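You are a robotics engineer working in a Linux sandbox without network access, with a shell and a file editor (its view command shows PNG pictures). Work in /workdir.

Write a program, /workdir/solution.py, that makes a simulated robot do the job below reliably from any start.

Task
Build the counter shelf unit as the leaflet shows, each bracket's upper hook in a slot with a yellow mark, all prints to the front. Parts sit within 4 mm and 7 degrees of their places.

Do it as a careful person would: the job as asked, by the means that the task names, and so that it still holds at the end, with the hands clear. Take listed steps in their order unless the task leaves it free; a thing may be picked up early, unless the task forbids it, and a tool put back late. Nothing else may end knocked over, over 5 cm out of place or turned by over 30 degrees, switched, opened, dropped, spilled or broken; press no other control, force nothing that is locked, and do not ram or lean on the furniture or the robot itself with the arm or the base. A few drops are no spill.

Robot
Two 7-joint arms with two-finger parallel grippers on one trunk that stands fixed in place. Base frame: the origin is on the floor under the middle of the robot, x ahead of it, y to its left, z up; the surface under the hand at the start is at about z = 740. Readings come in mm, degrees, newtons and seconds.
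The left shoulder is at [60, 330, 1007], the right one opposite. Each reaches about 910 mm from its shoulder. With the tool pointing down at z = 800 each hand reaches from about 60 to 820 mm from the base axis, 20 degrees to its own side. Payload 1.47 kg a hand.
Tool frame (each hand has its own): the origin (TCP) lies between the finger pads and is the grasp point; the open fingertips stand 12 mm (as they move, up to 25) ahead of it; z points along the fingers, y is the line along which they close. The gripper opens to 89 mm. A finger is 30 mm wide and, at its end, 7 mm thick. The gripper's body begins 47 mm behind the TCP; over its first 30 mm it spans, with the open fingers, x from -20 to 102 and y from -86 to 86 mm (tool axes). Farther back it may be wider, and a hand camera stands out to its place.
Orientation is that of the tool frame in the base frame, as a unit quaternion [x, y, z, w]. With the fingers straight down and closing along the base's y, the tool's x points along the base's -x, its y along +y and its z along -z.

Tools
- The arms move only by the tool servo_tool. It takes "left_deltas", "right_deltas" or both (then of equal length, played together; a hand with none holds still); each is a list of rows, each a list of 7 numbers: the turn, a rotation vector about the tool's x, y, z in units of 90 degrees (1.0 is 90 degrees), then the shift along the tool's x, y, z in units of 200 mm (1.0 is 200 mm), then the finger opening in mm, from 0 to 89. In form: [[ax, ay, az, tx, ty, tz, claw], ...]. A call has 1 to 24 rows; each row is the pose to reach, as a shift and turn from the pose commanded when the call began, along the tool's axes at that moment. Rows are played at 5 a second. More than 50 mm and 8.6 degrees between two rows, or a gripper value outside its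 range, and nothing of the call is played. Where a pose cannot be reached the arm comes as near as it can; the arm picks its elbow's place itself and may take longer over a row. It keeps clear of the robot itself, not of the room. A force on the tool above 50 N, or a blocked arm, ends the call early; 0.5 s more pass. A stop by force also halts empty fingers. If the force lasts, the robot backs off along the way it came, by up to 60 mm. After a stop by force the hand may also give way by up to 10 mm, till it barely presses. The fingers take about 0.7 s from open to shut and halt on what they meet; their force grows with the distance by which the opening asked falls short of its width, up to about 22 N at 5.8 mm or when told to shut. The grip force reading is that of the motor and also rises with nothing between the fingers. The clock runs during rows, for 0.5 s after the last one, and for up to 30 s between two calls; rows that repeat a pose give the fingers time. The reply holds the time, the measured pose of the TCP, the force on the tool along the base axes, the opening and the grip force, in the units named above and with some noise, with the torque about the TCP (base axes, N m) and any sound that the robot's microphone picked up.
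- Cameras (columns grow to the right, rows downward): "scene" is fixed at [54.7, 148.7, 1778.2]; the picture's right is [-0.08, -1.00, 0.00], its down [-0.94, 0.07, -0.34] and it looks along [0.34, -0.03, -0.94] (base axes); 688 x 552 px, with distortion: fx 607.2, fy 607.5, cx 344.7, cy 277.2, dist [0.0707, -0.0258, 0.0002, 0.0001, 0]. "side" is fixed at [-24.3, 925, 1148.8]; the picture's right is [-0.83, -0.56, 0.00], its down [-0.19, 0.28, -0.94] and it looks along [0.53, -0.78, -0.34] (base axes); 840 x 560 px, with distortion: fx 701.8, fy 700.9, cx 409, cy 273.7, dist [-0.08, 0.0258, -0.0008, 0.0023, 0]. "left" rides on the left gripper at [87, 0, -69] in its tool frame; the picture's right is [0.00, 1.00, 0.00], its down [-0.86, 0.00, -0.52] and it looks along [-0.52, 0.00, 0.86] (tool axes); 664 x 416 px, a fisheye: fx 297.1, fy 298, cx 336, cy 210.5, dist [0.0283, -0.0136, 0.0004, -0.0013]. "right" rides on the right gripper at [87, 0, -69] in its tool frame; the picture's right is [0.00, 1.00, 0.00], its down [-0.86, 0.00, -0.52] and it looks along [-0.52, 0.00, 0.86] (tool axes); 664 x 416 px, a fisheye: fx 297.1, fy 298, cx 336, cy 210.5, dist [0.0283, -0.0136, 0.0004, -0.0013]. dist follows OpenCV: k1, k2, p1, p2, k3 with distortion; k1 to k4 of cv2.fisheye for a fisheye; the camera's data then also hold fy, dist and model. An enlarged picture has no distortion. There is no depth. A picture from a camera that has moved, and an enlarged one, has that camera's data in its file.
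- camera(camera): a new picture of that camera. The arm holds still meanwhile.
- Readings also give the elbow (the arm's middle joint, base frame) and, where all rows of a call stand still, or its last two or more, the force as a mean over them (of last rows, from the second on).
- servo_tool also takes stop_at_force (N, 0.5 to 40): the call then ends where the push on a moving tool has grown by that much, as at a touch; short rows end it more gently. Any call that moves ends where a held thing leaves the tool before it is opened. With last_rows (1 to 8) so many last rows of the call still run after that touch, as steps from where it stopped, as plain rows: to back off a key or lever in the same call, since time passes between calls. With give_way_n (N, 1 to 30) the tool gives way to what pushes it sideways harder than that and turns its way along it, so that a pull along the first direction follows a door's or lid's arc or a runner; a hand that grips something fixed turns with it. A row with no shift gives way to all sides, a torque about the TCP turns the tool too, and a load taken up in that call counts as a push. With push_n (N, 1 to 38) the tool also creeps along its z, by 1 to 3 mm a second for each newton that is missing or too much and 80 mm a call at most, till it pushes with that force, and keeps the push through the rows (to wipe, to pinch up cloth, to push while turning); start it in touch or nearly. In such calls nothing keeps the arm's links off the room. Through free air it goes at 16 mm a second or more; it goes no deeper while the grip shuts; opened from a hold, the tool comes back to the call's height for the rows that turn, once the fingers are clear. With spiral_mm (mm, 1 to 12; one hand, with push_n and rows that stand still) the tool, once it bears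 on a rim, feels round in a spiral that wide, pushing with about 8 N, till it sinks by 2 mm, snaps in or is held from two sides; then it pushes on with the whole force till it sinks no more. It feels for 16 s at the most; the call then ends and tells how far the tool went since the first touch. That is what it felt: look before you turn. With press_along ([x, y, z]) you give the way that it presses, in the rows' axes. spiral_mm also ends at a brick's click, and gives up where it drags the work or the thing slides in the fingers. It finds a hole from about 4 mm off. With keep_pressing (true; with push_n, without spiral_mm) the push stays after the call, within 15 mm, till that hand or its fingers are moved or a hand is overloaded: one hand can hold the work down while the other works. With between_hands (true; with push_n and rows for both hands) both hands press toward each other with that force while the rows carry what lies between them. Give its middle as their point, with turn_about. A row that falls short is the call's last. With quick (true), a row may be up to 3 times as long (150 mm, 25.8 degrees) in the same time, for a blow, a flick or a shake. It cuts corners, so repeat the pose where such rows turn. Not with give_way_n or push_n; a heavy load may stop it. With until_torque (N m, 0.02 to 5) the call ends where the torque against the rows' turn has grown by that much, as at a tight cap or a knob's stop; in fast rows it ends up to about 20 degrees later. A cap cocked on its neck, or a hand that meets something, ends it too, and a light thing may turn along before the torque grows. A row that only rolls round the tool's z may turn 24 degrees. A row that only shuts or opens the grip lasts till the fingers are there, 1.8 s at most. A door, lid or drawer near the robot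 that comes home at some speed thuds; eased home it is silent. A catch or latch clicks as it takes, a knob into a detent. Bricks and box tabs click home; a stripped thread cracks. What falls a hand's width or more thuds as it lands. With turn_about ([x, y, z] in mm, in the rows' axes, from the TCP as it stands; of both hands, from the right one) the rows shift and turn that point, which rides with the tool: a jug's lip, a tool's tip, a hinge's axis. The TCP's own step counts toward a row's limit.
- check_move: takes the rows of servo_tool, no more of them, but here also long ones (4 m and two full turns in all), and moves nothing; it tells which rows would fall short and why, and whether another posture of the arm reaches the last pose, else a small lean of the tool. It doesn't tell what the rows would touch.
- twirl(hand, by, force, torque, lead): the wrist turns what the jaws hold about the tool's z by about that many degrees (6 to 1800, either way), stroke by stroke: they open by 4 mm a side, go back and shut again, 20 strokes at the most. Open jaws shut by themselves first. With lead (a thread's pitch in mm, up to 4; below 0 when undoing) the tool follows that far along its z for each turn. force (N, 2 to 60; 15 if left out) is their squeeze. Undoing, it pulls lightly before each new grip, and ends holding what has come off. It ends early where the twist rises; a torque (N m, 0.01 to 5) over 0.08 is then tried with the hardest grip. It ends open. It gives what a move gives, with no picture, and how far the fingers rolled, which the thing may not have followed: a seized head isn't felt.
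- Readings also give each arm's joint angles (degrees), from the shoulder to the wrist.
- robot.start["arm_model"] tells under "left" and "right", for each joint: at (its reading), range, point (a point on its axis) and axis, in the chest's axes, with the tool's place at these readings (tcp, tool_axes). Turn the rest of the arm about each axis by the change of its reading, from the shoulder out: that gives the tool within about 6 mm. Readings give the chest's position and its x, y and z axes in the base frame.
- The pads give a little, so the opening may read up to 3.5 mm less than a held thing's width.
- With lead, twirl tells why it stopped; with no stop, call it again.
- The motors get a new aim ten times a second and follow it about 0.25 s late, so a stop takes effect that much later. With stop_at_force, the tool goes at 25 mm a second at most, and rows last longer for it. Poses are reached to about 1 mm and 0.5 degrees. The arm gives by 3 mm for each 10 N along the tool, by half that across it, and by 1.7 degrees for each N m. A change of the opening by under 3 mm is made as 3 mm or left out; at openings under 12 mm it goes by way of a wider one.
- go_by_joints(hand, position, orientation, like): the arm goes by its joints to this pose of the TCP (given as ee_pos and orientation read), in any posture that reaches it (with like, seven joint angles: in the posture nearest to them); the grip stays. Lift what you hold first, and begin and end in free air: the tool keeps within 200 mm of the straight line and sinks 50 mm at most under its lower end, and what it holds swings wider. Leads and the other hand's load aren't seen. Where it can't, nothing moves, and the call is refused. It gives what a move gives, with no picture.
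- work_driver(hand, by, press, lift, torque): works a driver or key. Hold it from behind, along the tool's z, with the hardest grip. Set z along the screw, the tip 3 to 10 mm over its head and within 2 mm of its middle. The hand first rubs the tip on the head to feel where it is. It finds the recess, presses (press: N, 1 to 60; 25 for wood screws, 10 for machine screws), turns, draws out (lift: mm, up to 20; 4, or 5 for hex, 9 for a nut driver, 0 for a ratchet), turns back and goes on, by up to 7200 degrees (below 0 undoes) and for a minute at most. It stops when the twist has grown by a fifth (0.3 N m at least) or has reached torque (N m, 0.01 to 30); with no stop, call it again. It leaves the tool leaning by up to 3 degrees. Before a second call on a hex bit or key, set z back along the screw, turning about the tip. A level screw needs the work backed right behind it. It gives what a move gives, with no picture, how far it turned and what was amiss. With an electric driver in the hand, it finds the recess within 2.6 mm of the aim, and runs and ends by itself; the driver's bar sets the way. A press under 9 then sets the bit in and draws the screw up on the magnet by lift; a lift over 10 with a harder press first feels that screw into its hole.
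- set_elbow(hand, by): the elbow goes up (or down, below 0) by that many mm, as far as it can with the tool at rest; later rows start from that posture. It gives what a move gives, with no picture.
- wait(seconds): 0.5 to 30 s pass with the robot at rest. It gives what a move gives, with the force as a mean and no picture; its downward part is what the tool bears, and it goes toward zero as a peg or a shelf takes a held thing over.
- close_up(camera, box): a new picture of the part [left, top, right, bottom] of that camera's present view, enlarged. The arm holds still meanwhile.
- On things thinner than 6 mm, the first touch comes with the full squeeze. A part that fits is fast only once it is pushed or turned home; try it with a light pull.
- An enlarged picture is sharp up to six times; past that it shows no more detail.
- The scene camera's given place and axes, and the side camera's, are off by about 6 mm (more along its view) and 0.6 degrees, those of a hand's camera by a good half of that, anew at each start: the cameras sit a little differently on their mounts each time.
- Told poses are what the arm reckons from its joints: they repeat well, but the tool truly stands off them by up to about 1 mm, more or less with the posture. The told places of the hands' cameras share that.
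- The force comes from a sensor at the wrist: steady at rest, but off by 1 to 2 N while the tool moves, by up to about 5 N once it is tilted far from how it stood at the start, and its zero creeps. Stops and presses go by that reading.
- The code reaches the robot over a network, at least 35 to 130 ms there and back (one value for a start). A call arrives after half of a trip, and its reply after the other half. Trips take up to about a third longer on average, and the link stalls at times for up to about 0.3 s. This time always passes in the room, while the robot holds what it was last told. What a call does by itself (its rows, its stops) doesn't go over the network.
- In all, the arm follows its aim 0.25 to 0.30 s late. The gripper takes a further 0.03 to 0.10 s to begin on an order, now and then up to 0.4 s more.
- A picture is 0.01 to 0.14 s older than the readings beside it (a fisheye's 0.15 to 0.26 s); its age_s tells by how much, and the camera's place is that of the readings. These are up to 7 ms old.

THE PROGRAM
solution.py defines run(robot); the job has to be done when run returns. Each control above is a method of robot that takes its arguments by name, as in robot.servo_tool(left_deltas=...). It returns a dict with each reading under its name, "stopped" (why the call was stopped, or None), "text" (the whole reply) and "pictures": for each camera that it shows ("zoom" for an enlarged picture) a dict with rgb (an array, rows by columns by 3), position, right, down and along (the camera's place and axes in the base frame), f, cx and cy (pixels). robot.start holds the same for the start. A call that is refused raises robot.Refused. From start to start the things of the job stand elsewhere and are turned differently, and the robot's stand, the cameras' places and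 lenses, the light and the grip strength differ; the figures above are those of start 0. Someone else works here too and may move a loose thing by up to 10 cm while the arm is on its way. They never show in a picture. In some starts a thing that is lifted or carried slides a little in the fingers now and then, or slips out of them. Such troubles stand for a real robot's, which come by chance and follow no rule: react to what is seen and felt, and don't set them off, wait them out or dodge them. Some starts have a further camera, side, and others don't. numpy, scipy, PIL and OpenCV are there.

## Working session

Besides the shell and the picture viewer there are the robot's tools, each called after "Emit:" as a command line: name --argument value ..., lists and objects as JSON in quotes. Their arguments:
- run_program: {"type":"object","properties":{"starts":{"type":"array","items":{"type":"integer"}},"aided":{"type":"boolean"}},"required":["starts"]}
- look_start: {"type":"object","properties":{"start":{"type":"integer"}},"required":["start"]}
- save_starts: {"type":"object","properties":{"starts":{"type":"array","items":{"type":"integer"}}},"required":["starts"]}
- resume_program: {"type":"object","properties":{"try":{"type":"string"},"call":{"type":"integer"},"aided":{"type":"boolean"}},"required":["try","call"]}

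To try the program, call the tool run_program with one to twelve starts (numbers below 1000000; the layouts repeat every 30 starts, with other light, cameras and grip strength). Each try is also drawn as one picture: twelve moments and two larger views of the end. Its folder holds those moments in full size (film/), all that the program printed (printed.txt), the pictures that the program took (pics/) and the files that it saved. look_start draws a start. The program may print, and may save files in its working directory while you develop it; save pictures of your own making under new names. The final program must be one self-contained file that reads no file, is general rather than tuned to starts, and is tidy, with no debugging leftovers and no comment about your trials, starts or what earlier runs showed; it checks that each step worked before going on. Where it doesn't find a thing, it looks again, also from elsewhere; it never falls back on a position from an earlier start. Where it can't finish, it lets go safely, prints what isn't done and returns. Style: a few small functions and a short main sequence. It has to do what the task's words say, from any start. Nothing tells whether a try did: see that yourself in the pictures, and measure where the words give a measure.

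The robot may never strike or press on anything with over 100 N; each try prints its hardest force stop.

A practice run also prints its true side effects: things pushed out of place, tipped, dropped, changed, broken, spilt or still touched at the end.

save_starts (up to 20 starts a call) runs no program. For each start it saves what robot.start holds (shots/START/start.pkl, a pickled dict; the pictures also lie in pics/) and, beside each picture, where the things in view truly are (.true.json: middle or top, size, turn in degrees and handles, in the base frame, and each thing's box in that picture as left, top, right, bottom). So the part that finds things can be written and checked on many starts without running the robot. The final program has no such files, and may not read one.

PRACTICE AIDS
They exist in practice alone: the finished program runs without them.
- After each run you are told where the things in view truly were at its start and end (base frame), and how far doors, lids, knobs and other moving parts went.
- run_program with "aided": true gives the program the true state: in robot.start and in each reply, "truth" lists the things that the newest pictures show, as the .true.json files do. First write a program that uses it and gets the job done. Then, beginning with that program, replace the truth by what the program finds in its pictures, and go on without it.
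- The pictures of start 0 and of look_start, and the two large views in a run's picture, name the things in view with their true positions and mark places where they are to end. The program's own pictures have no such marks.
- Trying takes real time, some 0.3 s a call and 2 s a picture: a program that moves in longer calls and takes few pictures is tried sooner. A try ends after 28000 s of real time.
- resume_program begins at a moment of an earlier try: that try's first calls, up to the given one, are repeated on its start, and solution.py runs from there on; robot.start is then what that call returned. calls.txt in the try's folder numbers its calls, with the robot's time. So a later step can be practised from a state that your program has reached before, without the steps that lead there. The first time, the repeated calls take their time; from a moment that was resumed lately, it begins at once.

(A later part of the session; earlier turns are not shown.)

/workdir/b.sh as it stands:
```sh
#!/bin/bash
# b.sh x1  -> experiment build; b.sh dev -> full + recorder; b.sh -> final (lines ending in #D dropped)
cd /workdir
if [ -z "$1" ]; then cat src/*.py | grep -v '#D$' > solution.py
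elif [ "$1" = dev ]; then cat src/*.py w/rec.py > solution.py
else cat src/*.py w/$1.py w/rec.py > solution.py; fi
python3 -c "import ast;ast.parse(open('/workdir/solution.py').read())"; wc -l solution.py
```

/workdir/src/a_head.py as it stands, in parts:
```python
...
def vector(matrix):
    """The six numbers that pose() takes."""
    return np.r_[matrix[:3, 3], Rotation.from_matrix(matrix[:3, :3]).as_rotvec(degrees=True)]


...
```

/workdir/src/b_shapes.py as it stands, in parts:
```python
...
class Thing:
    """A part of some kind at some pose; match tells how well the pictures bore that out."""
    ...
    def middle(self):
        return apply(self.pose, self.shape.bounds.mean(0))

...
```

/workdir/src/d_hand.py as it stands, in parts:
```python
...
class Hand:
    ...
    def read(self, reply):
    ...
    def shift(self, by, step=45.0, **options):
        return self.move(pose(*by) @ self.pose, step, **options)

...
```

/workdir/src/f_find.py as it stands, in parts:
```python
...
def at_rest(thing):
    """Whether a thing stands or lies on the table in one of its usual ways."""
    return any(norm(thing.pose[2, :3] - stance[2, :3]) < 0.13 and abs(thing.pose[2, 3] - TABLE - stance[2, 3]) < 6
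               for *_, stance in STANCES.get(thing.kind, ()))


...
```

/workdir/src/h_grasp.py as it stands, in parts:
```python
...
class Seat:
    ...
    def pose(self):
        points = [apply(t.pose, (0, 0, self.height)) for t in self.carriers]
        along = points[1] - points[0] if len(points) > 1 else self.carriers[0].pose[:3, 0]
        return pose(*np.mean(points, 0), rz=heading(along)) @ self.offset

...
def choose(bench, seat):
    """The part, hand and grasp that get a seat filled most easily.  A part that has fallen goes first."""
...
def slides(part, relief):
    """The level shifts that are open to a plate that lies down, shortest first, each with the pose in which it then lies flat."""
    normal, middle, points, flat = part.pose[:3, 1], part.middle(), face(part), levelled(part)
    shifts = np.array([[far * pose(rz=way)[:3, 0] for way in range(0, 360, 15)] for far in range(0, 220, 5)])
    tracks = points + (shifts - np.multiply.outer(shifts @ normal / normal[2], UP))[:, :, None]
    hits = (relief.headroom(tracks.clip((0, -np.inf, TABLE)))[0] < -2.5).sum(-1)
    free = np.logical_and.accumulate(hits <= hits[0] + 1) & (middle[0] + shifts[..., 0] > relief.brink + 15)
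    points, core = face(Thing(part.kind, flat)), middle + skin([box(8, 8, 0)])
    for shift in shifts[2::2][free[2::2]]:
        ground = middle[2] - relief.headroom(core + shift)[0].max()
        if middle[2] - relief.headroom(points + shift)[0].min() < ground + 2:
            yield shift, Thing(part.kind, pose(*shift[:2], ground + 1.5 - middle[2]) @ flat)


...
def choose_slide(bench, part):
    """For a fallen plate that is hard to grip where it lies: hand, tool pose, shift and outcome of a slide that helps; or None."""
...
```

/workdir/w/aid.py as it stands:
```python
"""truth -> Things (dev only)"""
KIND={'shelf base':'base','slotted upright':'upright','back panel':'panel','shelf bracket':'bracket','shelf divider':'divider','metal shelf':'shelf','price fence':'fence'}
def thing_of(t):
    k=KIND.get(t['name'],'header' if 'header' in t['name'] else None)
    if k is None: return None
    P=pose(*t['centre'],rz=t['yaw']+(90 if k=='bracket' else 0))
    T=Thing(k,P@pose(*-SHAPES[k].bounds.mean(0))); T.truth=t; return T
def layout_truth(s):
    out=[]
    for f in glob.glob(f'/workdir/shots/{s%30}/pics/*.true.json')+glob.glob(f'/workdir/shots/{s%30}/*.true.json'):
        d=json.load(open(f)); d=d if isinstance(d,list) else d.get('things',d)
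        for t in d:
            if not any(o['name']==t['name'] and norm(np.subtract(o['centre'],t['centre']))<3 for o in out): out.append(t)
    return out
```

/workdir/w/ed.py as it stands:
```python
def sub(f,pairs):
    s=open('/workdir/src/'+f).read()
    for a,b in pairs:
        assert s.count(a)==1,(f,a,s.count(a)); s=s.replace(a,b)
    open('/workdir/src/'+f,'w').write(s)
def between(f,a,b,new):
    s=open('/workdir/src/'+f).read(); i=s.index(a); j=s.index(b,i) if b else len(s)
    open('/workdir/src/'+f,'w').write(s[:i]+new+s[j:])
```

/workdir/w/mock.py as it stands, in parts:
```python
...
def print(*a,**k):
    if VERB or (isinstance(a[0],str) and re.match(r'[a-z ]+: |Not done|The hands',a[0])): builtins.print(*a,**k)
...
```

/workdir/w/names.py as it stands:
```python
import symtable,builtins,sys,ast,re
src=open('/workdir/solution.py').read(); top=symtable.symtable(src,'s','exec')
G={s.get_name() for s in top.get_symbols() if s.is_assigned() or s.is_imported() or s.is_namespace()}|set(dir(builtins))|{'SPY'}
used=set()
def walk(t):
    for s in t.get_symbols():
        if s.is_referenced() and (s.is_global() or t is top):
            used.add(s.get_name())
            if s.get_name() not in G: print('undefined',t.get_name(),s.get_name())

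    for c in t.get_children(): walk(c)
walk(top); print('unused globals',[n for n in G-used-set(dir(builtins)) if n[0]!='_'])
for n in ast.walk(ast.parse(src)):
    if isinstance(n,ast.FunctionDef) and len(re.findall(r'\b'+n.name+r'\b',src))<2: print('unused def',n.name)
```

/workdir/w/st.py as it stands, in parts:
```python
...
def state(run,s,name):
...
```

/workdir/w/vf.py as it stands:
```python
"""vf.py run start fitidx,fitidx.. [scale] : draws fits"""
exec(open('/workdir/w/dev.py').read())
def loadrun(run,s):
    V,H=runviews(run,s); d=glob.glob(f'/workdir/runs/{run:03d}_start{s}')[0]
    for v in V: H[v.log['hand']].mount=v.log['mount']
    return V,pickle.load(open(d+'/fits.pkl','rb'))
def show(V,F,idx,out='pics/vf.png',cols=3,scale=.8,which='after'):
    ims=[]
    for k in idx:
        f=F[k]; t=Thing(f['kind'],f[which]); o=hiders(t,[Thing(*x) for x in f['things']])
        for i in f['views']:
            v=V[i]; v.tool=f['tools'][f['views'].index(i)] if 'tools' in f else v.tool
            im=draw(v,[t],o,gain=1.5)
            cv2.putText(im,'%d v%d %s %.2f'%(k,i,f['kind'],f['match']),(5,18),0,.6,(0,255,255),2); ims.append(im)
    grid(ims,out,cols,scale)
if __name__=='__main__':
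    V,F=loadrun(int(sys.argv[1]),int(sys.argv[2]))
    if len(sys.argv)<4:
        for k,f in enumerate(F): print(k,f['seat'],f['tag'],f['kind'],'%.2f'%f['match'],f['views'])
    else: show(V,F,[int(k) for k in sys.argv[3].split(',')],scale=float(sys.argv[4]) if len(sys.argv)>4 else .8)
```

```bash
cd /workdir && cat src/g_bench.py; ls runs | tail -15; cat runs/046*/log.txt | grep -n -i "slide\|plan\|Trouble" | head -40
```

```text
# ---------------------------------------------------------------- the bench

SURVEY = [(380, -300, 0), (610, -280, 0), (600, -30, 0), (380, -50, 0), (170, -170, 60),
          (380, 460, 0), (610, 430, 0), (610, 170, 0), (380, 200, 0), (170, 130, -60)]
NEAR_EDGE = np.array([(0, -400, 0), (0, 400, 0)])
GAZES = np.array([pose(rz=side) @ pose(rx=roll) @ tool_pose((0, 0, 0), 0, lean)
                  for side in range(0, 360, 20) for lean in range(-40, 71, 10) for roll in (-30, -15, 0, 15, 30)])


class Bench:
    """The hands, and what is known of the things before them."""

    def __init__(self, robot):
        self.hands = [Hand(robot, "left"), Hand(robot, "right")]
        self.hands[0].mate, self.hands[1].mate = self.hands[::-1]
        self.loose, self.built, self.fixed = [], [], []
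        self.area, self.floor, self.outset = NEAR_EDGE, TABLE + POST_TOP, None

    def things(self):
        return self.loose + self.built + self.fixed

    def holder(self):
        return next((hand for hand in self.hands if hand.load), None)

    def missing(self, counts):
        """How many things of each kind are not accounted for."""
        there = [t.kind for t in self.things() + [hand.load for hand in self.hands if hand.load]]
        return {kind: count - there.count(kind) for kind, count in counts.items() if count > there.count(kind)}

    def relief(self, hand=None, without=None):
        """What a hand has to keep clear of; that takes in the other hand while it holds something."""
        afloat = apply(hand.mate.pose, hand.mate.points()) if hand and hand.mate.load else None
        return Relief([t for t in self.things() if t is not without], self.area, self.floor, afloat)

    def travel(self, hand, goal):
        """Bring a hand through free air to a pose, or as near as it gets; by way of home if its posture hinders it."""
        fresh = goal is hand.home
        for _ in range(2):
            path = route(hand, goal, self.relief(hand))
            sure = len(path) < 4 or hand.can_follow(path)
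            if not sure and not fresh:
                self.park(hand)
                path, fresh = route(hand, goal, self.relief(hand)), True
                sure = hand.can_follow(path)
            arrived = hand.play(path) if sure else hand.pick_way(path)
            if hand.stopped:
                raise Trouble("the hand was stopped on its way")
            hand.raise_elbow()
            if arrived:
                break
            print("   short", hand.name, vector(inv(goal) @ hand.pose).round(), hand.joints)  #D

    def withdraw(self, hand, way, least=0):
        """Draw a hand back in a straight line until it is clear."""
        poses = [pose(*way * (least + more)) @ hand.pose for more in range(0, 200, 10)]
        merit = crowding(hand, poses, hand.points(), self.relief(hand)).clip(1) + 5 * (strain(hand, poses) > 1)
        hand.move(poses[merit.argmin()], 5, stop_at_force=12)

    def park(self, hand):
        if norm(vector(inv(hand.home) @ hand.pose)) > 10:
            self.travel(hand, hand.home)
            self.unwind(hand)

    def unwind(self, hand):
        """Get an arm that has wound itself up back into its usual posture, by stages if need be."""
        for attempt in range(200):
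            off = np.subtract(hand.POSTURE, hand.joints)
            if np.abs(off).max() < (10 if attempt else 75):
                break
            joints = hand.joints + off * (RANDOM.choice([0, 0.3, 0.6, 1], 7) if attempt % 3 else 1)
            path = np.array([hand.reckon(stage) for stage in np.linspace(hand.joints, joints, 20)])
            aloft = gaps(path[2:, :3, 3], box((150, 650), 800, (1060, 1550))[None]).max() < 0
            if aloft and not crowding(hand, path[2:], hand.points(), self.relief(hand)).any():
                print("  unwind", hand.name, hand.joints, joints.round())  #D
                hand.swing(joints)

    def retreat(self):
        """Draw both hands back from whatever they are at and park them, an empty one first."""
        hands = sorted(self.hands, key=lambda hand: (bool(hand.load), -hand.pose[2, 3]))
        for hand in hands:
            self.withdraw(hand, -hand.pose[:3, 2] if hand.mate.load else UP)
        for hand in hands:
            self.park(hand)

    def go(self, hand, goal):
        """Travel, with the other hand out of the way."""
        self.park(hand.mate)
        self.travel(hand, goal)

    def overview(self, shift=0.0):
        """Pictures of the table from above, each taken by the free hand that gets there more easily."""
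        views = []
        for x, y, side in SURVEY:
            goal = tool_pose((x - abs(shift) / 2, y + shift, 1160), side, 25)
            hand = min(self.hands, key=lambda h: (bool(h.load), -h.side * y))
            if hand.side * y > 0 or strain(hand, goal)[0] < 0.9:
                hand.claw = 89.0
                self.go(hand, goal)
                views.append(hand.look())
        return views

    def gaze(self, hand, target, azimuth, slope, side=None, mate_path=None):
        """An easy pose whose camera sees a point from about the given direction, or None."""
        relief, points = self.relief(), hand.points()
        for steeper, far in sorted(itertools.product((0, 10, 20, 30), (280, 340, 410, 480)), key=lambda c: 8 * c[0] + c[1]):
            back = (pose(rz=azimuth) @ pose(ry=-min(slope + steeper, 88)))[:3, 0]
            sight = -back @ GAZES[:, :3, :3] @ CAMERA[:3, :3]
            framed = (np.abs(sight[:, 0]) < 0.45) & (sight[:, 1] > -0.4) & (sight[:, 1] < 0.03) & (sight[:, 2] > 0)
            poses, sight = GAZES[framed], sight[framed]
            poses[:, :3, 3] = target + far * back - poses[:, :3, :3] @ CAMERA[:3, 3]
            turn, effort = poses[:, :3, 0] @ (hand.pose if side is None else pose(rz=side))[:3, 0], strain(hand, poses)
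            cost = 2 * effort + (3 if side is not None else 0.5) * (1 - turn) + poses[:, 2, 2] - 6 * sight[:, 2]
            good = (effort < 0.8) & (np.abs(hand.posture(poses)[4]) < 160)
            good &= arm_gap(hand, poses, hand.mate.home if mate_path is None else mate_path) > 240
            best = poses[good][np.argsort(cost[good])[:25]]
            best = best[crowding(hand, best, points, relief) == 0] if len(best) else best
            if len(best):
                return best[0]
        return None

    def close_ups(self, thing):
        """Close-ups of a thing by the nearer free hand: from its two sides, and a third if it does not rest as usual."""
        hand = min(self.hands, key=lambda h: (bool(h.load), norm(thing.middle() - h.shoulder) - 60 * h.side))
        count, margin, share = (2, 0, 0.15) if at_rest(thing) else (3, 15, 0.5)
        goals = (self.gaze(hand, thing.middle(), heading(thing.pose[:3, 1]) + turn, slope)
                 for slope in (50, 72) for turn in (20, 200, -70, 110, -30, 150))
        distinct = {goal.tobytes(): goal for goal in goals if goal is not None}.values()
        others, views = hiders(thing, self.things()), []
        for goal in sorted(distinct, key=lambda goal: -min(hand.view(goal).sees(face(thing), others).mean(), share))[:count]:
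            self.go(hand, goal)
            views.append(hand.look(thing.corners(margin)))
        if not views:
            raise Lost(f"the {thing.kind} cannot be looked at")
        return views

    def peer(self, hand, thing, focus, asides=(45, 80)):
        """Close-ups of a thing near some points, from either side of where the hand is, without turning it."""
        start, relief, points = hand.pose, self.relief(hand), hand.points()
        along = unit(np.cross(UP - 0.3 * start[:3, 2], start[:3, 1]))
        axes = np.transpose([along, start[:3, 1], np.cross(start[:3, 1], along)])
        edges = apply(thing.pose, thing.shape.edges.mean(1))
        edges = edges[np.all((edges > focus.min(0) - 1) & (edges < focus.max(0) + 1), 1)][::3]

        def merit(tool):
            view = hand.view(tool)
            seen = view.sees(edges, [thing, *hiders(thing, self.things())]).mean()
            return seen / norm(view.camera()[:3, 3] - focus.mean(0)) / (1 + norm(tool[:3, 3] - start[:3, 3]) / 300)

        views = []
        for side in SIDES:
            shifts = itertools.product((-130, -65, 0, 65), np.multiply(asides, side), (0, 40, 90))
            poses = np.array([pose(*axes @ shift) @ start for shift in shifts])
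            poses = poses[(strain(hand, poses) < 1) & (crowding(hand, poses, points, relief) <= 1)]
            self.travel(hand, max(poses, key=merit, default=start))
            views.append(hand.look(focus))
        self.travel(hand, start)
        return views

    def post_watcher(self, hand, path):
        """Bring the other hand to where it sees, from the side of one finger, what a hand holds along a path."""
        watcher, loads = hand.mate, [Thing(hand.load.kind, tool @ hand.load.pose) for tool in path]
        target = np.mean([load.middle() for load in loads], 0)

        def merit(tool):
            view = watcher.view(tool)
            seen = [view.sees(apply(load.pose, load.shape.edges[::5, 0]), [load, *self.things()]).mean() for load in loads]
            ray = view.camera()[:3, 3] - target
            return np.mean(seen) * (0.3 + abs(unit(ray) @ hand.pose[:3, 1])) / np.sqrt(norm(ray))

        azimuths = heading(hand.pose[:3, 1]) + np.array([-65, -45, -22, 0, 22, 45, 65]) + RANDOM.uniform(-8, 8)
        poses = [self.gaze(watcher, target, azimuth, 30, mate_path=path) for azimuth in (*azimuths, *azimuths + 180)]
        poses = [tool for tool in poses if tool is not None]
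        if poses:
            self.travel(watcher, max(poses, key=merit))


def find_base(views):
    """The base, or None.  It is judged by each picture alone, since the cameras' seats may not be known yet."""
    def merit(base):
        return np.mean([fit(base, [view], [], leeway(base, 4, 2)).match for view in nearest_views(views, base, 5)])

    best = sorted(find_resting(views, "base", 1, []), key=lambda found: -found[0])[:5]
    score, base = max(((merit(base), base) for _, base in best), key=lambda found: found[0], default=(0, None))
    return base if score > FOUND else None


def follow_base(bench, views):
    """If the base has been moved, so has whatever is built on it."""
    base, posts = bench.built[0], bench.built[1:3]
    if bench.built[3:] and all(fit(post, nearest_views(views, post, 5), hiders(post, bench.built), leeway(post, 1, 1)).match > FOUND
                               for post in posts):
        return
    found = fit(base, nearest_views(views, base, 5), bench.built[1:], leeway(base, 4, 2))
    if found.match < FOUND and (guess := find_base(views)) and distance(guess, base) < 180:
        move = guess.pose @ inv(base.pose)
        riders = [Thing(t.kind, move @ t.pose) for t in bench.built[1:]]
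        found = fit(guess, nearest_views(views, guess, 5), riders, leeway(guess, 2, 1))
    if found.match > FOUND and distance(found, base) > 4:
        move = found.pose @ inv(base.pose)
        for thing in bench.built:
            thing.pose = move @ thing.pose


def count_parts(bench, views):
    """Keep the loose things that the views still show and look for the rest; once the work is on, in any position."""
    follow_base(bench, views)
    for thing in list(bench.loose):
        found = fit(thing, nearest_views(views, thing, 5), hiders(thing, bench.things()), leeway(thing, 2, 1))
        if not thing.match or found.match < 0.38 or distance(found, thing) > 6:
            bench.loose.remove(thing)
            print("   gone", thing.kind, found.match, distance(found, thing))  #D
    for kind, count in bench.missing({**RACKS, **PARTS}).items():
        found = find_resting(views, kind, count, bench.things())
        for cue in sorted({kind, ON_WHITE.get(kind, kind)}) if bench.outset and kind in PARTS else ():
            found += find_strays(views, kind, cue, count, bench.things(), bench.outset)
        bench.loose += best_apart(found, count, bench.loose + bench.built)
    bench.area = np.vstack([bench.area, *(t.corners() for t in bench.built + bench.loose if t.kind not in RACKS)])
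    bench.floor = TABLE + POST_TOP * ("upright" in bench.missing(PARTS))
    print([(t.kind[:3], round(t.match, 2), *t.middle().round().astype(int).tolist()) for t in bench.things()], bench.missing(PARTS))  #D


def look_round(bench, views):
    """Count the parts, with more pictures from other places as long as any are missing."""
    for shift in np.array([0, 70, -70]) + (RANDOM.uniform(-25, 25) if bench.outset else 0):
        if shift or not views:
            views += bench.overview(shift)
        count_parts(bench, views)
        if not bench.missing(PARTS if bench.outset else {**RACKS, **PARTS}):
            break


def seat_camera(bench, hand, views):
    """Learn how a camera sits on its hand by looking at the base from all round."""
    base = Thing("base", bench.built[0].pose)
    views = [view for view in views if view.hand is hand and view.sees(base.corners(), []).all()]
    away = heading(base.middle() - hand.shoulder)
    for spin, azimuth in ((-130, -150), (-45, -100), (45, 100), (130, 150)):
        goal = bench.gaze(hand, base.middle(), away + azimuth, 65, away + spin)
        if goal is not None:
            bench.go(hand, goal)
            views.append(hand.look(base.corners()))
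    calibrate(hand, base, views, bench.loose)
    bench.built[0].pose = base.pose


def take_stock(bench):
    """Find the base, the leaflet and every part: roughly at first, and anew once the cameras' seats are known."""
    for hand in bench.hands:
        hand.shift((0, 0, 1130 - hand.pose[2, 3]))
    views = []
    for shift in (0, 70, -70):
        views += bench.overview(shift)
        if base := find_base(views):
            break
    else:
        raise Trouble("the base is not to be seen")
    bench.built = [base]
    count_parts(bench, views)
    bench.fixed = [find_leaflet(views, base, bench.things())]
    for hand in bench.hands:
        seat_camera(bench, hand, views)
    bench.loose, bench.area = [], NEAR_EDGE
    look_round(bench, views)
    bench.fixed = [find_leaflet(views, base, bench.built + bench.loose)]
    for part in bench.loose:
        part.inspected = len(symmetries(part.kind)) > 1
    bench.outset = views[:len(SURVEY)], [Thing(t.kind, t.pose) for t in bench.things()]
044_start281
044_start282
044_start283
045_start284
045_start285
045_start286
045_start287
045_start288
045_start289
045_start290
045_start291
045_start292
045_start293
045_start298
046_start284
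2: slide 7.7 ('right', array([ 705.15,  -29.08,  776.42, -112.93,  113.88,   25.04]), array([-25. , -43.3,   0. ]), array([644.94,  22.69, 741.5 , -69.05,  69.64, -69.64]))
8: slide 5.7 ('right', array([ 680.77,  -15.6 ,  780.23, -114.23, -112.77,  -25.32]), array([-9.66, -2.59,  0.  ]), array([635.62,  21.04, 741.5 , -68.94,  69.82, -69.82]))
15: slide 7.1 ('left', array([ 670.31,   -7.49,  776.35,  128.08, -126.47,   -0.  ]), array([9.66, 2.59, 0.  ]), array([643.62,  22.64, 741.5 , -69.62,  68.75, -68.75]))
26: slide 7.4 ('right', array([ 679.2 ,  -71.05,  779.29, -112.78, -114.  ,  -25.  ]), array([-10.  , -17.32,   0.  ]), array([632.18,   6.  , 741.5 , -69.58,  68.81, -68.81]))
33: slide 7.0 ('right', array([669.49, -77.73, 776.45, 180.  ,   0.45,   0.  ]), array([ -0., -10.,   0.]), array([633.08,  -3.91, 741.5 , -69.42,  69.07, -69.07]))
39: slide 6.6 ('right', array([ 668.81,  -43.16,  780.46, -113.56,  113.35,   25.17]), array([ -0., -10.,   0.]), array([632.74, -14.45, 741.5 , -69.33,  69.2 , -69.2 ]))
46: plan right 19.8 [108.   -14.99  36.   -90.    -0.    -0.  ] 84 0.0
```

```bash
cd /workdir && grep -n "def at_rest" -A14 src/*.py; grep -n "header" src/*.py; grep -n "def face" -A8 src/*.py; cat w/st.py; cat w/t1.py; cat runs/046_start284/log.txt | head -70
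```

```text
src/f_find.py:113:def at_rest(thing):
src/f_find.py-114-    """Whether a thing stands or lies on the table in one of its usual ways."""
src/f_find.py-115-    return any(norm(thing.pose[2, :3] - stance[2, :3]) < 0.13 and abs(thing.pose[2, 3] - TABLE - stance[2, 3]) < 6
src/f_find.py-116-               for *_, stance in STANCES.get(thing.kind, ()))
src/f_find.py-117-
src/f_find.py-118-
src/f_find.py-119-def scope(thing, shift):
src/f_find.py-120-    """How far off a thing may be that lies anyhow, in its own axes."""
src/f_find.py-121-    size = np.diff(thing.shape.bounds, axis=0)[0]
src/f_find.py-122-    return np.r_[shift, shift, shift, np.minimum(np.degrees(2 * shift / np.sqrt(size @ size - size ** 2)), 3 * shift)]
src/f_find.py-123-
src/f_find.py-124-
src/f_find.py-125-def leeway(thing, shift, turn):
src/f_find.py-126-    """How far off a loose thing may be, in its own axes."""
src/f_find.py-127-    if not at_rest(thing):
src/b_shapes.py:121:def header_shape():
src/b_shapes.py:140:    "base": base_shape(), "upright": upright_shape(), "shelf": shelf_shape(), "header": header_shape(),
src/f_find.py:4:PARTS = {"shelf": 2, "panel": 2, "fence": 3, "divider": 4, "bracket": 4, "header": 1, "upright": 2}
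src/f_find.py:6:TINTS = {"base": (-1.5, 0, 1), "upright": (-1.5, 0, 0.7), "shelf": (-6, 0, 6.3), "header": (-2, 3, -1), "fence": (-1, 3, -2),
src/f_find.py:21:    "header": [(240, 4, [70], pose(z=2)), (240, 55, [15], pose(0, 44, 12, rx=90)), (240, 55, [15], pose(0, -44, 12, rx=-90))],
src/f_find.py:130:    rise, lean = {"header": (5, 3), "panel": (0.7, (2.5, 0.3, 1)), "fence": (0.7, (1.5, 0.3, 1)),
src/f_find.py:168:        for turn in range(0, 360, {"upright": 45, "base": 180, "shelf": 180, "bracket": 180, "header": 180}.get(kind, 360)):
src/f_find.py:319:         "header": (np.arange(-110, 110, 0.7), np.arange(25, 65, 0.7), 2.0),
src/h_grasp.py:29:        "panel": ([38, 29, 20, 14], 0, (0, 20, 40, 55, 66), 45), "header": ([38], 0, (0, 20, 40, 60), 40)}[kind]
src/h_grasp.py:30:    width, play = 4 if kind == "header" else 3, 13 if depths[0] < 25 else 20
src/h_grasp.py:45:    (x0, y0, z0), (x1, y1, z1) = SHAPES[kind].boxes[0] if kind == "header" else SHAPES[kind].bounds
src/h_grasp.py:93:               "panel": (1.5, 1.5, 3, 0.6, 0.6, 0.5), "header": (2, 2, 3, 1.5, 1, 0.6), "bracket": (1.5, 1.5, 3, 2, 2, 3),
src/j_job.py:38:    yield Seat("header", posts, pose(z=-12), drop(12), POST_TOP)
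src/f_find.py:241:def face(thing):
src/f_find.py-242-    """Points on a part's middle plane."""
src/f_find.py-243-    return apply(thing.pose, np.split(stencil(thing.kind), 2)[0] + thing.shape.bounds.mean(0))
src/f_find.py-244-
src/f_find.py-245-
src/f_find.py-246-def sunk(thing, others):
src/f_find.py-247-    """A penalty for a pose that reaches into the table, or into a rack otherwise than by its slot."""
src/f_find.py-248-    points = apply(thing.pose, thing.shape.edges[:, 0])
src/f_find.py-249-    racks = [t for t in others if t.kind in RACKS and not at_rest(thing)]
--
src/f_find.py:323:def face_colours(thing, view, others):
src/f_find.py-324-    """The log colours of a thing's front in a picture, and which of them show."""
src/f_find.py-325-    along, across, half = FACES[thing.kind]
src/f_find.py-326-    x, z = np.meshgrid(along, across)[::-1 if thing.kind == "upright" else 1]
src/f_find.py-327-    points = apply(thing.pose, np.dstack([x, np.full_like(x, -half), z]))
src/f_find.py-328-    seen = view.sees(points.reshape(-1, 3), [thing, *others]).reshape(x.shape)
src/f_find.py-329-    facing = unit(thing.middle() - view.camera()[:3, 3]) @ thing.pose[:3, 1]
src/f_find.py-330-    colours = cv2.GaussianBlur(view.sample(view.rgb, view.project(points)), (0, 0), 1.3)
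src/f_find.py-331-    return np.log(colours + 0.05 * np.median(view.rgb) + 2), seen & (facing > 0.2)
--
src/h_grasp.py:71:def face_points(kind):
src/h_grasp.py-72-    return skin(SHAPES[kind].boxes, 3)
src/h_grasp.py-73-
src/h_grasp.py-74-
src/h_grasp.py-75-def purchase(kind, load):
src/h_grasp.py-76-    """About how many square mm of a part, given in the tool's frame, lie between the pads."""
src/h_grasp.py-77-    x, _, z = apply(load, face_points(kind)).T
src/h_grasp.py-78-    return 4 * np.sum((np.abs(x) < 15) & (np.abs(z - 7) < 18.5))
src/h_grasp.py-79-
__name__='x'
exec(open('/workdir/w/vf.py').read())
class Rb: pass
def state(run,s,name):
    r=Rb(); r.start=pickle.load(open(f'/workdir/shots/{s%30}/start.pkl','rb')); b=Bench(r)
    d=pickle.load(open(f'/workdir/runs/{run:03d}_start{s}/state_{name}.pkl','rb'))
    def mk(L):
        out=[]
        for k,p,i,m in L:
            t=Thing(k,p); t.inspected,t.marks,t.match=i,m,.6; out.append(t)
        return out
    b.loose,b.built,b.fixed,b.area=mk(d['loose']),mk(d['built']),mk(d['fixed']),d['area']
    for h,(m,c) in zip(b.hands,d['hands']): h.mount,h.claw=m,c
    b.floor=TABLE; it=leaflet(b)
    for t in b.built[1:]+[None]:
        seat=next(it); seat.part=t
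    return b,seat
def atfit(run,s,k,name):
    """bench as at the k-th fit; returns bench, seat, fitted thing"""
    b,seat=state(run,s,name); f=pickle.load(open(f'/workdir/runs/{run:03d}_start{s}/fits.pkl','rb'))[k]; b.floor=TABLE
    t=Thing(f['kind'],f['after']); n=len(b.built)+1
    b.loose=[Thing(*x) for x in f['things'][:-n]]+[t]
    for x in b.things(): x.match=.6
    return b,seat,t
exec(open('/workdir/w/st.py').read())
import time,sys
def note(*a): pass
np.set_printoptions(precision=1,suppress=True,linewidth=200)
for spec in sys.argv[1:]:
    r,s,k,name=spec.split(":"); b,seat,t=atfit(int(r),int(s),int(k),name)
    print('=====',spec,t.kind,t.middle(),'normal',t.pose[:3,1],'x',t.pose[:3,0])
    for i in range(3):
        t0=time.process_time(); p=choose_slide(b,t); print('cpu %.1f'%(time.process_time()-t0))
        if not p: break
        t.pose=p[3]
    t0=time.process_time()
    try:
        part,hand,g=choose(b,seat); print(part is t,'depth',g.depth,'width',g.width,'tool z',(part.pose@g.aim)[:3,2])
    except Trouble as e: print(e)
    print('cpu %.1f'%(time.process_time()-t0))
== header call 1753 t 0 cpu 2
 slide 7.7 ('right', array([ 705.15,  -29.08,  776.42, -112.93,  113.88,   25.04]), array([-25. , -43.3,   0. ]), array([644.94,  22.69, 741.5 , -69.05,  69.64, -69.64]))
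   [1764] stop: stopped in row 14 (right hand): the force on the tool changed by as much as was 
  slid [-24.25 -41.82   1.28] [-0.2  1.3  3.2]
  inspect header [(0.59, 0.3), (0.39, 0.0), (0.27, 0.0), (0.28, 0.3)]
  inspect header [(0.59, 0.0), (0.59, 0.3), (0.28, 0.3), (0.27, 0.0)]
  fit  header 0.59 [-0.   -0.01  0.01 -0.03  0.   -0.  ] v [0, 1, 2]
 slide 5.7 ('right', array([ 680.77,  -15.6 ,  780.23, -114.23, -112.77,  -25.32]), array([-9.66, -2.59,  0.  ]), array([635.62,  21.04, 741.5 , -68.94,  69.82, -69.82]))
   short left [-39. -34.   2.  -3.   1.  28.] [17.5, -21.5, -51.2, 95.3, -13.8, 92.1, -22.4]
   [1797] stop: stopped in row 17 (right hand): the force on the tool changed by as much as was 
  slid [-7.77 -1.5  -2.63] [-0.1  0.4  4.4]
  inspect header [(0.59, 0.3), (0.59, 0.0), (0.28, 0.0), (0.28, 0.3)]
  inspect header [(0.6, 0.0), (0.6, 0.3), (0.28, 0.3), (0.19, 0.0)]
  fit  header 0.60 [ 0.    0.01 -0.02  0.06 -0.01  0.01] v [3, 4, 5]
 slide 7.1 ('left', array([ 670.31,   -7.49,  776.35,  128.08, -126.47,   -0.  ]), array([9.66, 2.59, 0.  ]), array([643.62,  22.64, 741.5 , -69.62,  68.75, -68.75]))
   [1825] stop: stopped in row 17 (left hand): the force on the tool changed by as much as was a
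  slid [ 9.89  2.19 -2.15] [-2.3 -0.2  5.2]
  inspect header [(0.37, 0.3), (0.36, 0.0), (0.26, 0.0), (0.26, 0.3)]
  inspect header [(0.54, 0.0), (0.55, 0.3), (0.26, 0.3), (0.26, 0.0)]
  fit  header 0.54 [-0.   -0.02  0.02 -0.05  0.01 -0.01] v [6, 7, 8]
header: no header is within reach
[('pla', 0.6, 461, -193, 748), ('sma', 0.6, 389, 90, 751), ('hol', 0.6, 637, 343, 749), ('hea', 0.6, 678, 24, 746), ('bas', 0.6, 543, 66, 762), ('upr', 0.6, 601, 166, 864), ('upr', 0.6, 583, -43, 864), ('fen', 0.6, 487, 71, 778), ('pan', 0.6, 592, 62, 832), ('pan', 0.6, 592, 62, 928), ('bra', 0.6, 552, 171, 837), ('bra', 0.6, 534, -39, 837), ('she', 0.6, 534, 67, 863), ('fen', 0.6, 494, 70, 878), ('div', 0.6, 540, 101, 884), ('div', 0.6, 534, 32, 884), ('bra', 0.6, 552, 171, 925), ('bra', 0.6, 534, -39, 925), ('she', 0.6, 534, 67, 951), ('fen', 0.6, 494, 70, 966), ('div', 0.6, 540, 101, 972), ('div', 0.6, 534, 32, 972), ('lea', 0.6, 830, 140, 871)] {}
  inspect header [(0.56, 0.3), (0.56, 0.0), (0.28, 0.0), (0.27, 0.3)]
  inspect header [(0.56, 0.0), (0.56, 0.3), (0.28, 0.3), (0.28, 0.0)]
  fit  header 0.56 [-0.   -0.01  0.   -0.01  0.    0.  ] v [19, 20, 21]
 slide 7.4 ('right', array([ 679.2 ,  -71.05,  779.29, -112.78, -114.  ,  -25.  ]), array([-10.  , -17.32,   0.  ]), array([632.18,   6.  , 741.5 , -69.58,  68.81, -68.81]))
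   short right [-1.  4. -3. -0.  0.  0.] [36.2, 47.6, -30.9, 77.4, 53.4, 64.1, -101.6]
   [1913] stop: stopped in row 16 (right hand): the force on the tool changed by as much as was 
  slid [ -8.7  -17.05  -1.69] [-0.3  0.9  3.3]
  inspect header [(0.62, 0.3), (0.62, 0.0), (0.26, 0.0), (0.22, 0.3)]
  inspect header [(0.62, 0.0), (0.62, 0.3), (0.26, 0.3), (0.26, 0.0)]
  fit  header 0.62 [-0.03 -0.17  0.01 -0.25  0.01 -0.01] v [22, 23, 24]
 slide 7.0 ('right', array([669.49, -77.73, 776.45, 180.  ,   0.45,   0.  ]), array([ -0., -10.,   0.]), array([633.08,  -3.91, 741.5 , -69.42,  69.07, -69.07]))
   [1943] stop: stopped in row 16 (right hand): the force on the tool changed by as much as was 
  slid [ 1.21 -9.47 -1.05] [-0.7  1.6  4.7]
  inspect header [(0.61, 0.3), (0.61, 0.0), (0.26, 0.0), (0.26, 0.3)]
  inspect header [(0.61, 0.0), (0.61, 0.3), (0.26, 0.3), (0.26, 0.0)]
  fit  header 0.61 [ 0.   -0.17 -0.   -0.19 -0.   -0.  ] v [25, 26, 27]
 slide 6.6 ('right', array([ 668.81,  -43.16,  780.46, -113.56,  113.35,   25.17]), array([ -0., -10.,   0.]), array([632.74, -14.45, 741.5 , -69.33,  69.2 , -69.2 ]))
  unwind left [105.9, 5.0, -150.2, 87.0, 2.5, 91.8, -4.5] [ 15.  -7. -52.  87.  -6.  92.   2.]
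   [1967] stop: stopped in row 16 (right hand): the force on the tool changed by as much as was 
  slid [ 1.59 -9.84 -2.86] [-0.4  1.1  4.2]
  inspect header [(0.62, 0.3), (0.62, 0.0), (0.27, 0.0), (0.26, 0.3)]
  inspect header [(0.6, 0.0), (0.61, 0.3), (0.27, 0.3), (0.27, 0.0)]
  fit  header 0.62 [ 0.   -0.14 -0.01 -0.14 -0.    0.01] v [28, 29, 30]
 plan right 19.8 [108.   -14.99  36.   -90.    -0.    -0.  ] 84 0.0
  fit  header 0.61 [ 2.26  0.77 -0.16  0.42  0.26  0.1 ] v [31, 32]
  fit  header 0.67 [-0.19  0.15  0.16 -0.03  0.06 -0.02] v [33]
  gripped 74.5 [-0.5  0.1  8.7] [ 0.14  0.    2.05 -0.   -0.08 -0.  ]
  inspect header [(0.68, 0.3)]
  fit shown header 0.68 [-0.06 -0.4  -0.53 -1.36 -1.07 -0.99] v [34, 35]
  fit  header 0.69 [ 0.01  0.15 -0.13  0.01 -0.16 -0.11] v [36, 37]
  fit  header 0.67 [-0.26  0.07 -0.06 -0.21 -0.01  0.09] v [38]
  gripped 4.2 [-3.3 -0.2  0.7] [-0.71  0.    0.33  0.    0.37  0.  ]
  fit  upright 0.78 [ 0.04  0.16 -0.29  0.69 -0.23 -0.55] v [39, 40]
  fit  upright 0.70 [ 0.1  -0.57 -0.02  0.67 -0.05 -0.25] v [41, 42]
  fit ref upright 0.57 [ 2.14  1.42 -0.34 -0.    0.01 -0.  ] v [43]
  fit ref upright 0.59 [ 1.67  0.02 -0.64  0.    0.01 -0.  ] v [43]
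  fit held header 0.59 [ 0.51  0.    0.95  0.    0.51 -0.  ] v [43]
   at [-0.08  0.27 15.6 ]
  fit ref upright 0.55 [ 1.56  1.39  0.07 -0.    0.    0.  ] v [44]
  fit ref upright 0.60 [ 1.23  0.5  -0.16 -0.    0.01 -0.  ] v [44]
  fit held header 0.63 [ 0.05  0.   -0.13  0.   -0.01 -0.  ] v [44]
   [2086] stop: stopped in row 5 (left hand): the force on the tool changed by as much as was as
  felt [ 0.  0. -4.  0.] at [0.3  0.81 1.  ] [-1.8 -0.3  0.4]
  fit ref upright 0.54 [ 1.56  1.39  0.16 -0.    0.    0.  ] v [45]
  fit ref upright 0.59 [ 0.78  0.18 -0.06 -0.    0.01 -0.  ] v [45]
  fit held header 0.61 [ 0.08  0.    0.26  0.    0.05 -0.  ] v [45]
  fit seated header 0.69 [ 0.11  0.11  0.91  0.36 -0.04 -0.05] v [46, 47]
calls 2104 sim 3253.1 real 827 cpu 365
```

```bash
cd /workdir && cat > /tmp/e1.py <<'EOF'
exec(open('/workdir/w/ed.py').read())
sub('h_grasp.py', [('''each with the pose in which it then lies flat."""''','''each with the pose in which it then lies."""'''),
('''            yield shift, Thing(part.kind, pose(*shift[:2], ground + 1.5 - middle[2]) @ flat)
''','''            settled = part.pose if part.kind == "header" else pose(z=ground + 1.5 - middle[2]) @ flat
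            yield shift, Thing(part.kind, pose(*shift) @ settled)
''')])
EOF
python3 /tmp/e1.py && ./b.sh dev && cat > /tmp/t284.py <<'EOF'
exec(open('/workdir/w/st.py').read())
import time
def note(*a): pass
np.set_printoptions(precision=1,suppress=True,linewidth=200)
b,seat=state(45,284,'header')
t=[t for t in b.loose if t.kind=='header'][0]
print(vector(t.pose), at_rest(t), t.pose[2,:3])
for i in range(4):
    t0=time.process_time(); p=choose_slide(b,t); print('cpu %.1f'%(time.process_time()-t0))
    if not p: break
    t.pose=p[3]
try:
    part,hand,g=choose(b,seat); print(part is t,'depth',g.depth,'width',g.width,'tool z',(part.pose@g.aim)[:3,2])
except Trouble as e: print(e)
EOF
OMP_NUM_THREADS=1 python3 /tmp/t284.py
```

```text
2149 solution.py
[670.   66.  745.4 -72.2  72.7 -67.7] False [ 0.  -1.  -0.1]
 slide 16.0 ('right', array([ 705.2,  -29.1,  776.4, -112.9,  113.9,   25. ]), array([-35. , -60.6,   0. ]), array([635. ,   5.4, 745.4, -72.2,  72.7, -67.7]))
cpu 29.6
 slide 5.6 None
cpu 21.4
 plan right 17.1 [108.  -15.   36.   -0.  127.3 127.3] 84 0.0
True depth 4.0 width 72.0 tool z [-0.1 -0.  -1. ]
```

```bash
cd /workdir && python3 w/res.py 45 284 header - -
```

```text
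resume 045_start284 call 1753
```

Emit:
resume_program --try "045_start284" --call 1753

```text
start 284: the program ran to its end; ended at 2778 s after 144 calls; force stops 0; side effects: none; picture: runs/047_start284/film.png
truly, at the start (base frame, mm): shelf base middle [537.0, 68.0, 761.0], turned -92.0 degrees; slotted upright middle [670.0, -155.0, 856.0], turned 73.0 degrees; back panel middle [463.0, -193.0, 794.0], turned -87.0 degrees; slotted upright middle [692.0, 89.0, 856.0], turned -11.0 degrees; back panel middle [518.0, -190.0, 794.0], turned -87.0 degrees; shelf bracket middle [376.0, 167.0, 765.0], turned -91.0 degrees; shelf divider middle [389.0, 198.0, 764.0], turned -1.0 degrees; shelf bracket middle [375.0, 105.0, 765.0], turned -91.0 degrees; shelf divider middle [388.0, 136.0, 764.0], turned -1.0 degrees; metal shelf middle [356.0, 350.0, 757.0], turned -91.0 degrees; price fence middle [368.0, -199.0, 761.0], turned -87.0 degrees; shelf bracket middle [374.0, 43.0, 765.0], turned -91.0 degrees; shelf divider middle [388.0, 74.0, 764.0], turned -1.0 degrees; shelf bracket middle [373.0, -19.0, 765.0], turned -91.0 degrees; shelf divider middle [387.0, 12.0, 764.0], turned -1.0 degrees; metal shelf middle [467.0, 347.0, 757.0], turned -90.0 degrees
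truly, at the end (base frame, mm): shelf base middle [543.0, 66.0, 761.0], turned -95.0 degrees; slotted upright middle [580.0, -43.0, 864.0], turned -95.0 degrees; back panel middle [588.0, 60.0, 928.0], turned -95.0 degrees; slotted upright middle [599.0, 166.0, 864.0], turned -95.0 degrees; back panel middle [590.0, 60.0, 831.0], turned -96.0 degrees; shelf bracket middle [550.0, 170.0, 836.0], turned -95.0 degrees; shelf divider middle [537.0, 99.0, 883.0], turned -5.0 degrees; shelf bracket middle [531.0, -39.0, 836.0], turned -95.0 degrees; shelf divider middle [531.0, 30.0, 883.0], turned -5.0 degrees; metal shelf middle [532.0, 65.0, 862.0], turned -95.0 degrees; price fence middle [486.0, 71.0, 778.0], turned -95.0 degrees; shelf bracket middle [530.0, -38.0, 924.0], turned -95.0 degrees; shelf divider middle [529.0, 32.0, 971.0], turned 175.0 degrees; shelf bracket middle [549.0, 171.0, 924.0], turned -95.0 degrees; shelf divider middle [536.0, 101.0, 971.0], turned 175.0 degrees; metal shelf middle [530.0, 66.0, 950.0], turned -95.0 degrees
```

```bash
cd /workdir && cat runs/047_start284/printed.txt; cut -c1-200 runs/047_start284/log.txt
```

```text
== header call 1753 t 0 cpu 1
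 slide 16.0 ('right', array([ 705.15,  -29.08,  776.42, -112.93,  113.88,   25.04]), array([-35.  , -60.62,   0.  ]), array([635.04,   5.37, 745.44, -72.19,  72.67, -67.67]))
   [1765] stop: stopped in row 15 (right hand): the force on the tool changed by as much as was 
  slid [-35.05 -60.92   1.38] [-0.3  0.8  3.5]
  inspect header [(0.67, 0.3), (0.68, 0.0), (0.27, 0.0), (0.27, 0.3)]
  inspect header [(0.67, 0.0), (0.68, 0.3), (0.21, 0.3), (0.21, 0.0)]
  fit  header 0.67 [-0.   -0.05  0.   -0.12 -0.   -0.01] v [0, 1, 2]
 slide 10.4 None
 slide 10.4 None
 plan right 22.0 [108.   -14.99  36.    -0.   127.28 127.28] 84 0.0
  fit  header 0.59 [ 1.22  1.04 -0.17  0.1   0.44 -0.23] v [3, 4]
  fit  header 0.65 [-0.05  0.2  -0.01 -0.08 -0.    0.  ] v [5]
  gripped 74.5 [1.2 0.4 7.2] [-0.84 -0.    2.55  0.   -0.2   0.  ]
  inspect header [(0.67, 0.3)]
  fit shown header 0.67 [ 0.27  6.51 -1.39 -0.77 -0.97 -3.86] v [6, 7]
  fit  header 0.66 [ 0.35 -0.14  0.12 -0.12 -0.04 -0.02] v [8, 9]
  fit  header 0.59 [ 0.03 -0.04 -0.08  0.13 -0.02 -0.1 ] v [10]
  gripped 4.2 [-1.9  0.2  0.2] [-0.4  -0.    0.36 -0.   -0.17  0.  ]
  fit  upright 0.75 [-0.5  -0.15 -0.    0.61  0.06 -0.14] v [11, 12]
  fit  upright 0.71 [-0.83 -0.93  0.17  0.62  0.33 -0.98] v [13, 14]
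  fit ref upright 0.51 [ 1.96  1.4  -0.3  -0.    0.   -0.  ] v [15]
  fit ref upright 0.53 [ 1.49  0.1  -0.4  -0.    0.03 -0.  ] v [15]
  fit held header 0.60 [-0.14  0.    0.21  0.   -0.04 -0.  ] v [15]
   at [ 0.03 -0.05 15.36]
  fit ref upright 0.51 [ 1.26  0.87 -0.36 -0.    0.   -0.  ] v [16]
  fit ref upright 0.56 [ 0.79  0.02 -0.38 -0.    0.02 -0.  ] v [16]
  fit held header 0.65 [-0.16  0.    0.25  0.   -0.07 -0.  ] v [16]
   [1880] stop: stopped in row 5 (left hand): the force on the tool changed by as much as was as
  felt [ 0.  0. -4.  0.] at [-0.71  0.28  0.95] [-1.2 -0.4  0.3]
  fit ref upright 0.45 [ 0.97  1.02  0.03 -0.    0.   -0.  ] v [17]
  fit ref upright 0.54 [ 0.56 -0.07 -0.37 -0.    0.01 -0.  ] v [17]
  fit held header 0.65 [ 0.17  0.    0.7   0.   -0.34 -0.  ] v [17]
  fit seated header 0.73 [-1.04  0.31  1.2   0.28  0.19  0.02] v [18, 19]
calls 1897 sim 2778.0 real 279 cpu 93
```

View /workdir/runs/047_start284/film.png

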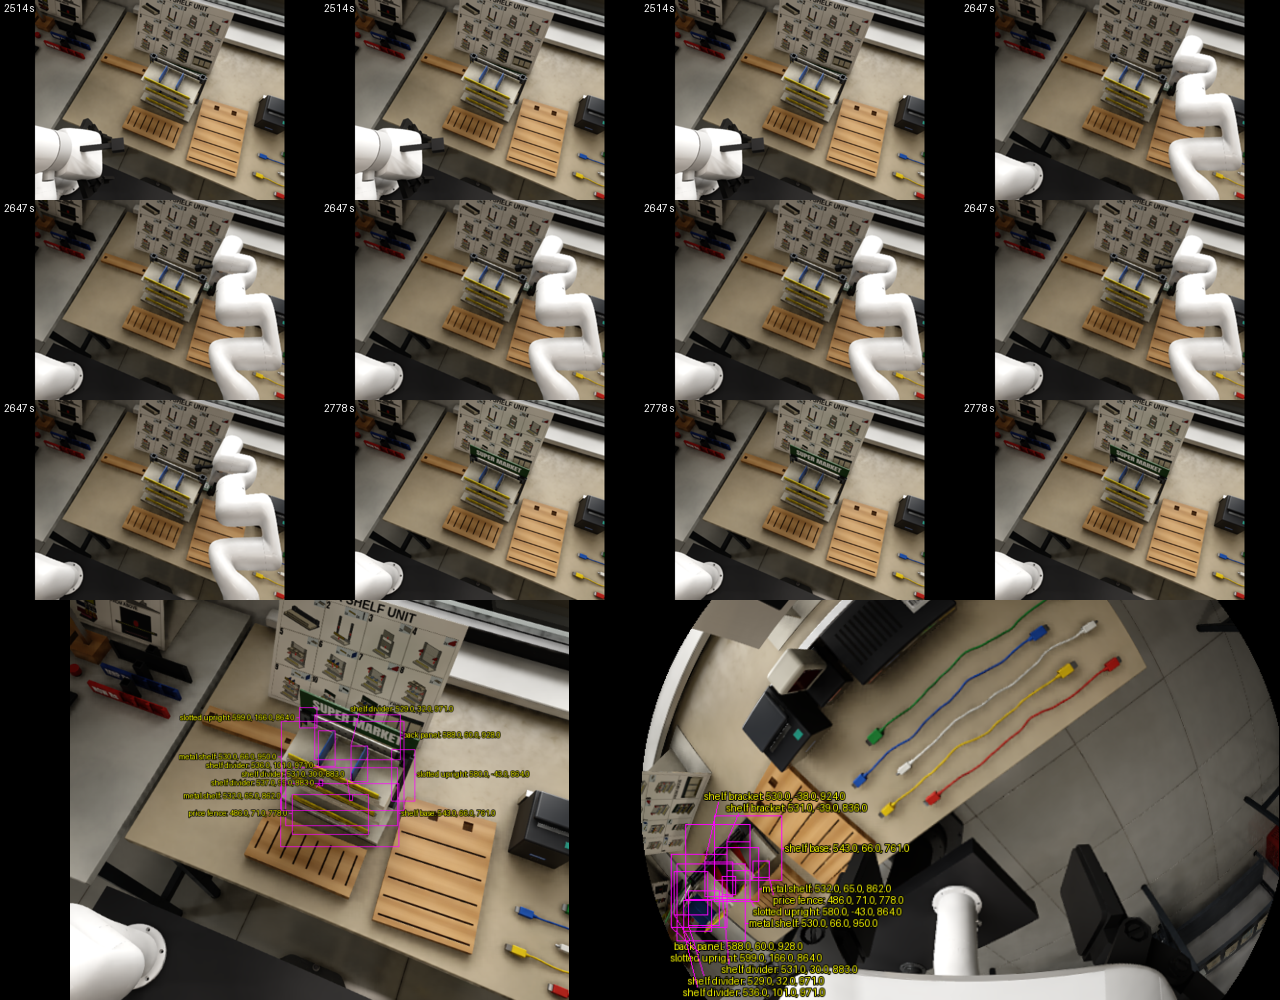

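```bash
cd /workdir && ./b.sh dev && (OMP_NUM_THREADS=1 timeout 550 python3 w/mock.py 7 | tail -3); ./b.sh && python3 w/names.py; grep -c '#D' solution.py; awk 'length>132' solution.py | wc -l; grep -n "print(\|open(\|pickle\|truth" solution.py; grep -n "#" solution.py | grep -v "# ------"; cp solution.py old/final_048.py; cp -r src old/src_048; md5sum solution.py
```

```text
2149 solution.py
7 5  uR uR uL uL fL fL pL pL pL pL bR bR bR bR sL sL sL fL fL dR dR dL dL bR bR bL bL sL fL fL dL dL dL dL hL hL calls 1044 rows 4472 strain 0.99 203s
2074 solution.py
unused globals ['run', 'SPY']
unused def run
0
0
1998:            print(f"{seat.name}: {caught}")
2061:        print(f"The hands could not be cleared: {trouble}.")
2070:        print("The shelf unit is built.")
2073:        print(f"Not done, as {trouble}. Still to be set: {', '.join(f'{n} x {kind}' for kind, n in left.items())}.")
22:FOUND = 0.42            # the share of its edges that a thing must show
157:POST, POST_TOP, FLOOR = 105.0, 232.0, 8.0       # sockets from the middle, an upright's length, a socket's floor
158:SLOTS = 60.0 + 22.0 * np.arange(8)              # the slots' middles over an upright's foot
443:    POSTURE = [15, -7, -52, 87, -6, 92, 2]      # the joints at home: out to the side and high up
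734:PALE = ("upright", "shelf")                                # parts with too little colour to be told by it
735:ON_WHITE = {"panel": "holes", "divider": "deep blue"}      # what tells these parts from the pale ones that they may fall onto
737:# How parts rest: length and width of a level section, its heights over the table, the part's pose under its middle
1040:# The face that carries a print or marks: its points along the part, across it, and half the part's thickness
2043:            way = [(-38, 0, 7.4, 1), (-11, 0, 7.4, 1), (2, 0, 7.4, 1), (2, 0, -4, 1)]   # tip up: the heel must clear the slot
42fad126c445243dfc54b09c3ee59daf  solution.py
```

```bash
cd /workdir && grep -n "SPY" solution.py src/*.py w/names.py | head; cat w/names.py; sed -n 1,40p solution.py
```

```text
w/names.py:3:G={s.get_name() for s in top.get_symbols() if s.is_assigned() or s.is_imported() or s.is_namespace()}|set(dir(builtins))|{'SPY'}
import symtable,builtins,sys,ast,re
src=open('/workdir/solution.py').read(); top=symtable.symtable(src,'s','exec')
G={s.get_name() for s in top.get_symbols() if s.is_assigned() or s.is_imported() or s.is_namespace()}|set(dir(builtins))|{'SPY'}
used=set()
def walk(t):
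    for s in t.get_symbols():
        if s.is_referenced() and (s.is_global() or t is top):
            used.add(s.get_name())
            if s.get_name() not in G: print('undefined',t.get_name(),s.get_name())

    for c in t.get_children(): walk(c)
walk(top); print('unused globals',[n for n in G-used-set(dir(builtins)) if n[0]!='_'])
for n in ast.walk(ast.parse(src)):
    if isinstance(n,ast.FunctionDef) and len(re.findall(r'\b'+n.name+r'\b',src))<2: print('unused def',n.name)
"""Build the counter shelf unit of the leaflet.

Every part is found with the hand cameras by fitting its edges, taken, carried along a
checked path, felt into its place and looked at again.  Lengths are in mm, angles in degrees.
Poses are 4 x 4 matrices; a part's own x runs along it, y to its back and z up.
"""
import collections
import contextlib
import functools
import itertools
import re

import cv2
import numpy as np
from numpy.linalg import inv, norm
from scipy.optimize import least_squares
from scipy.spatial import KDTree
from scipy.spatial.transform import Rotation

TABLE = 740.0
UP = np.array([0.0, 0.0, 1.0])
FOUND = 0.42            # the share of its edges that a thing must show
RANDOM = np.random.default_rng(0)


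class Trouble(Exception):
    """A step did not work."""


class Lost(Trouble):
    """A thing is not where it was thought to be."""


class Refusal(Trouble):
    """The robot would not make a move."""


# ---------------------------------------------------------------- poses

def pose(x=0.0, y=0.0, z=0.0, rx=0.0, ry=0.0, rz=0.0):
```

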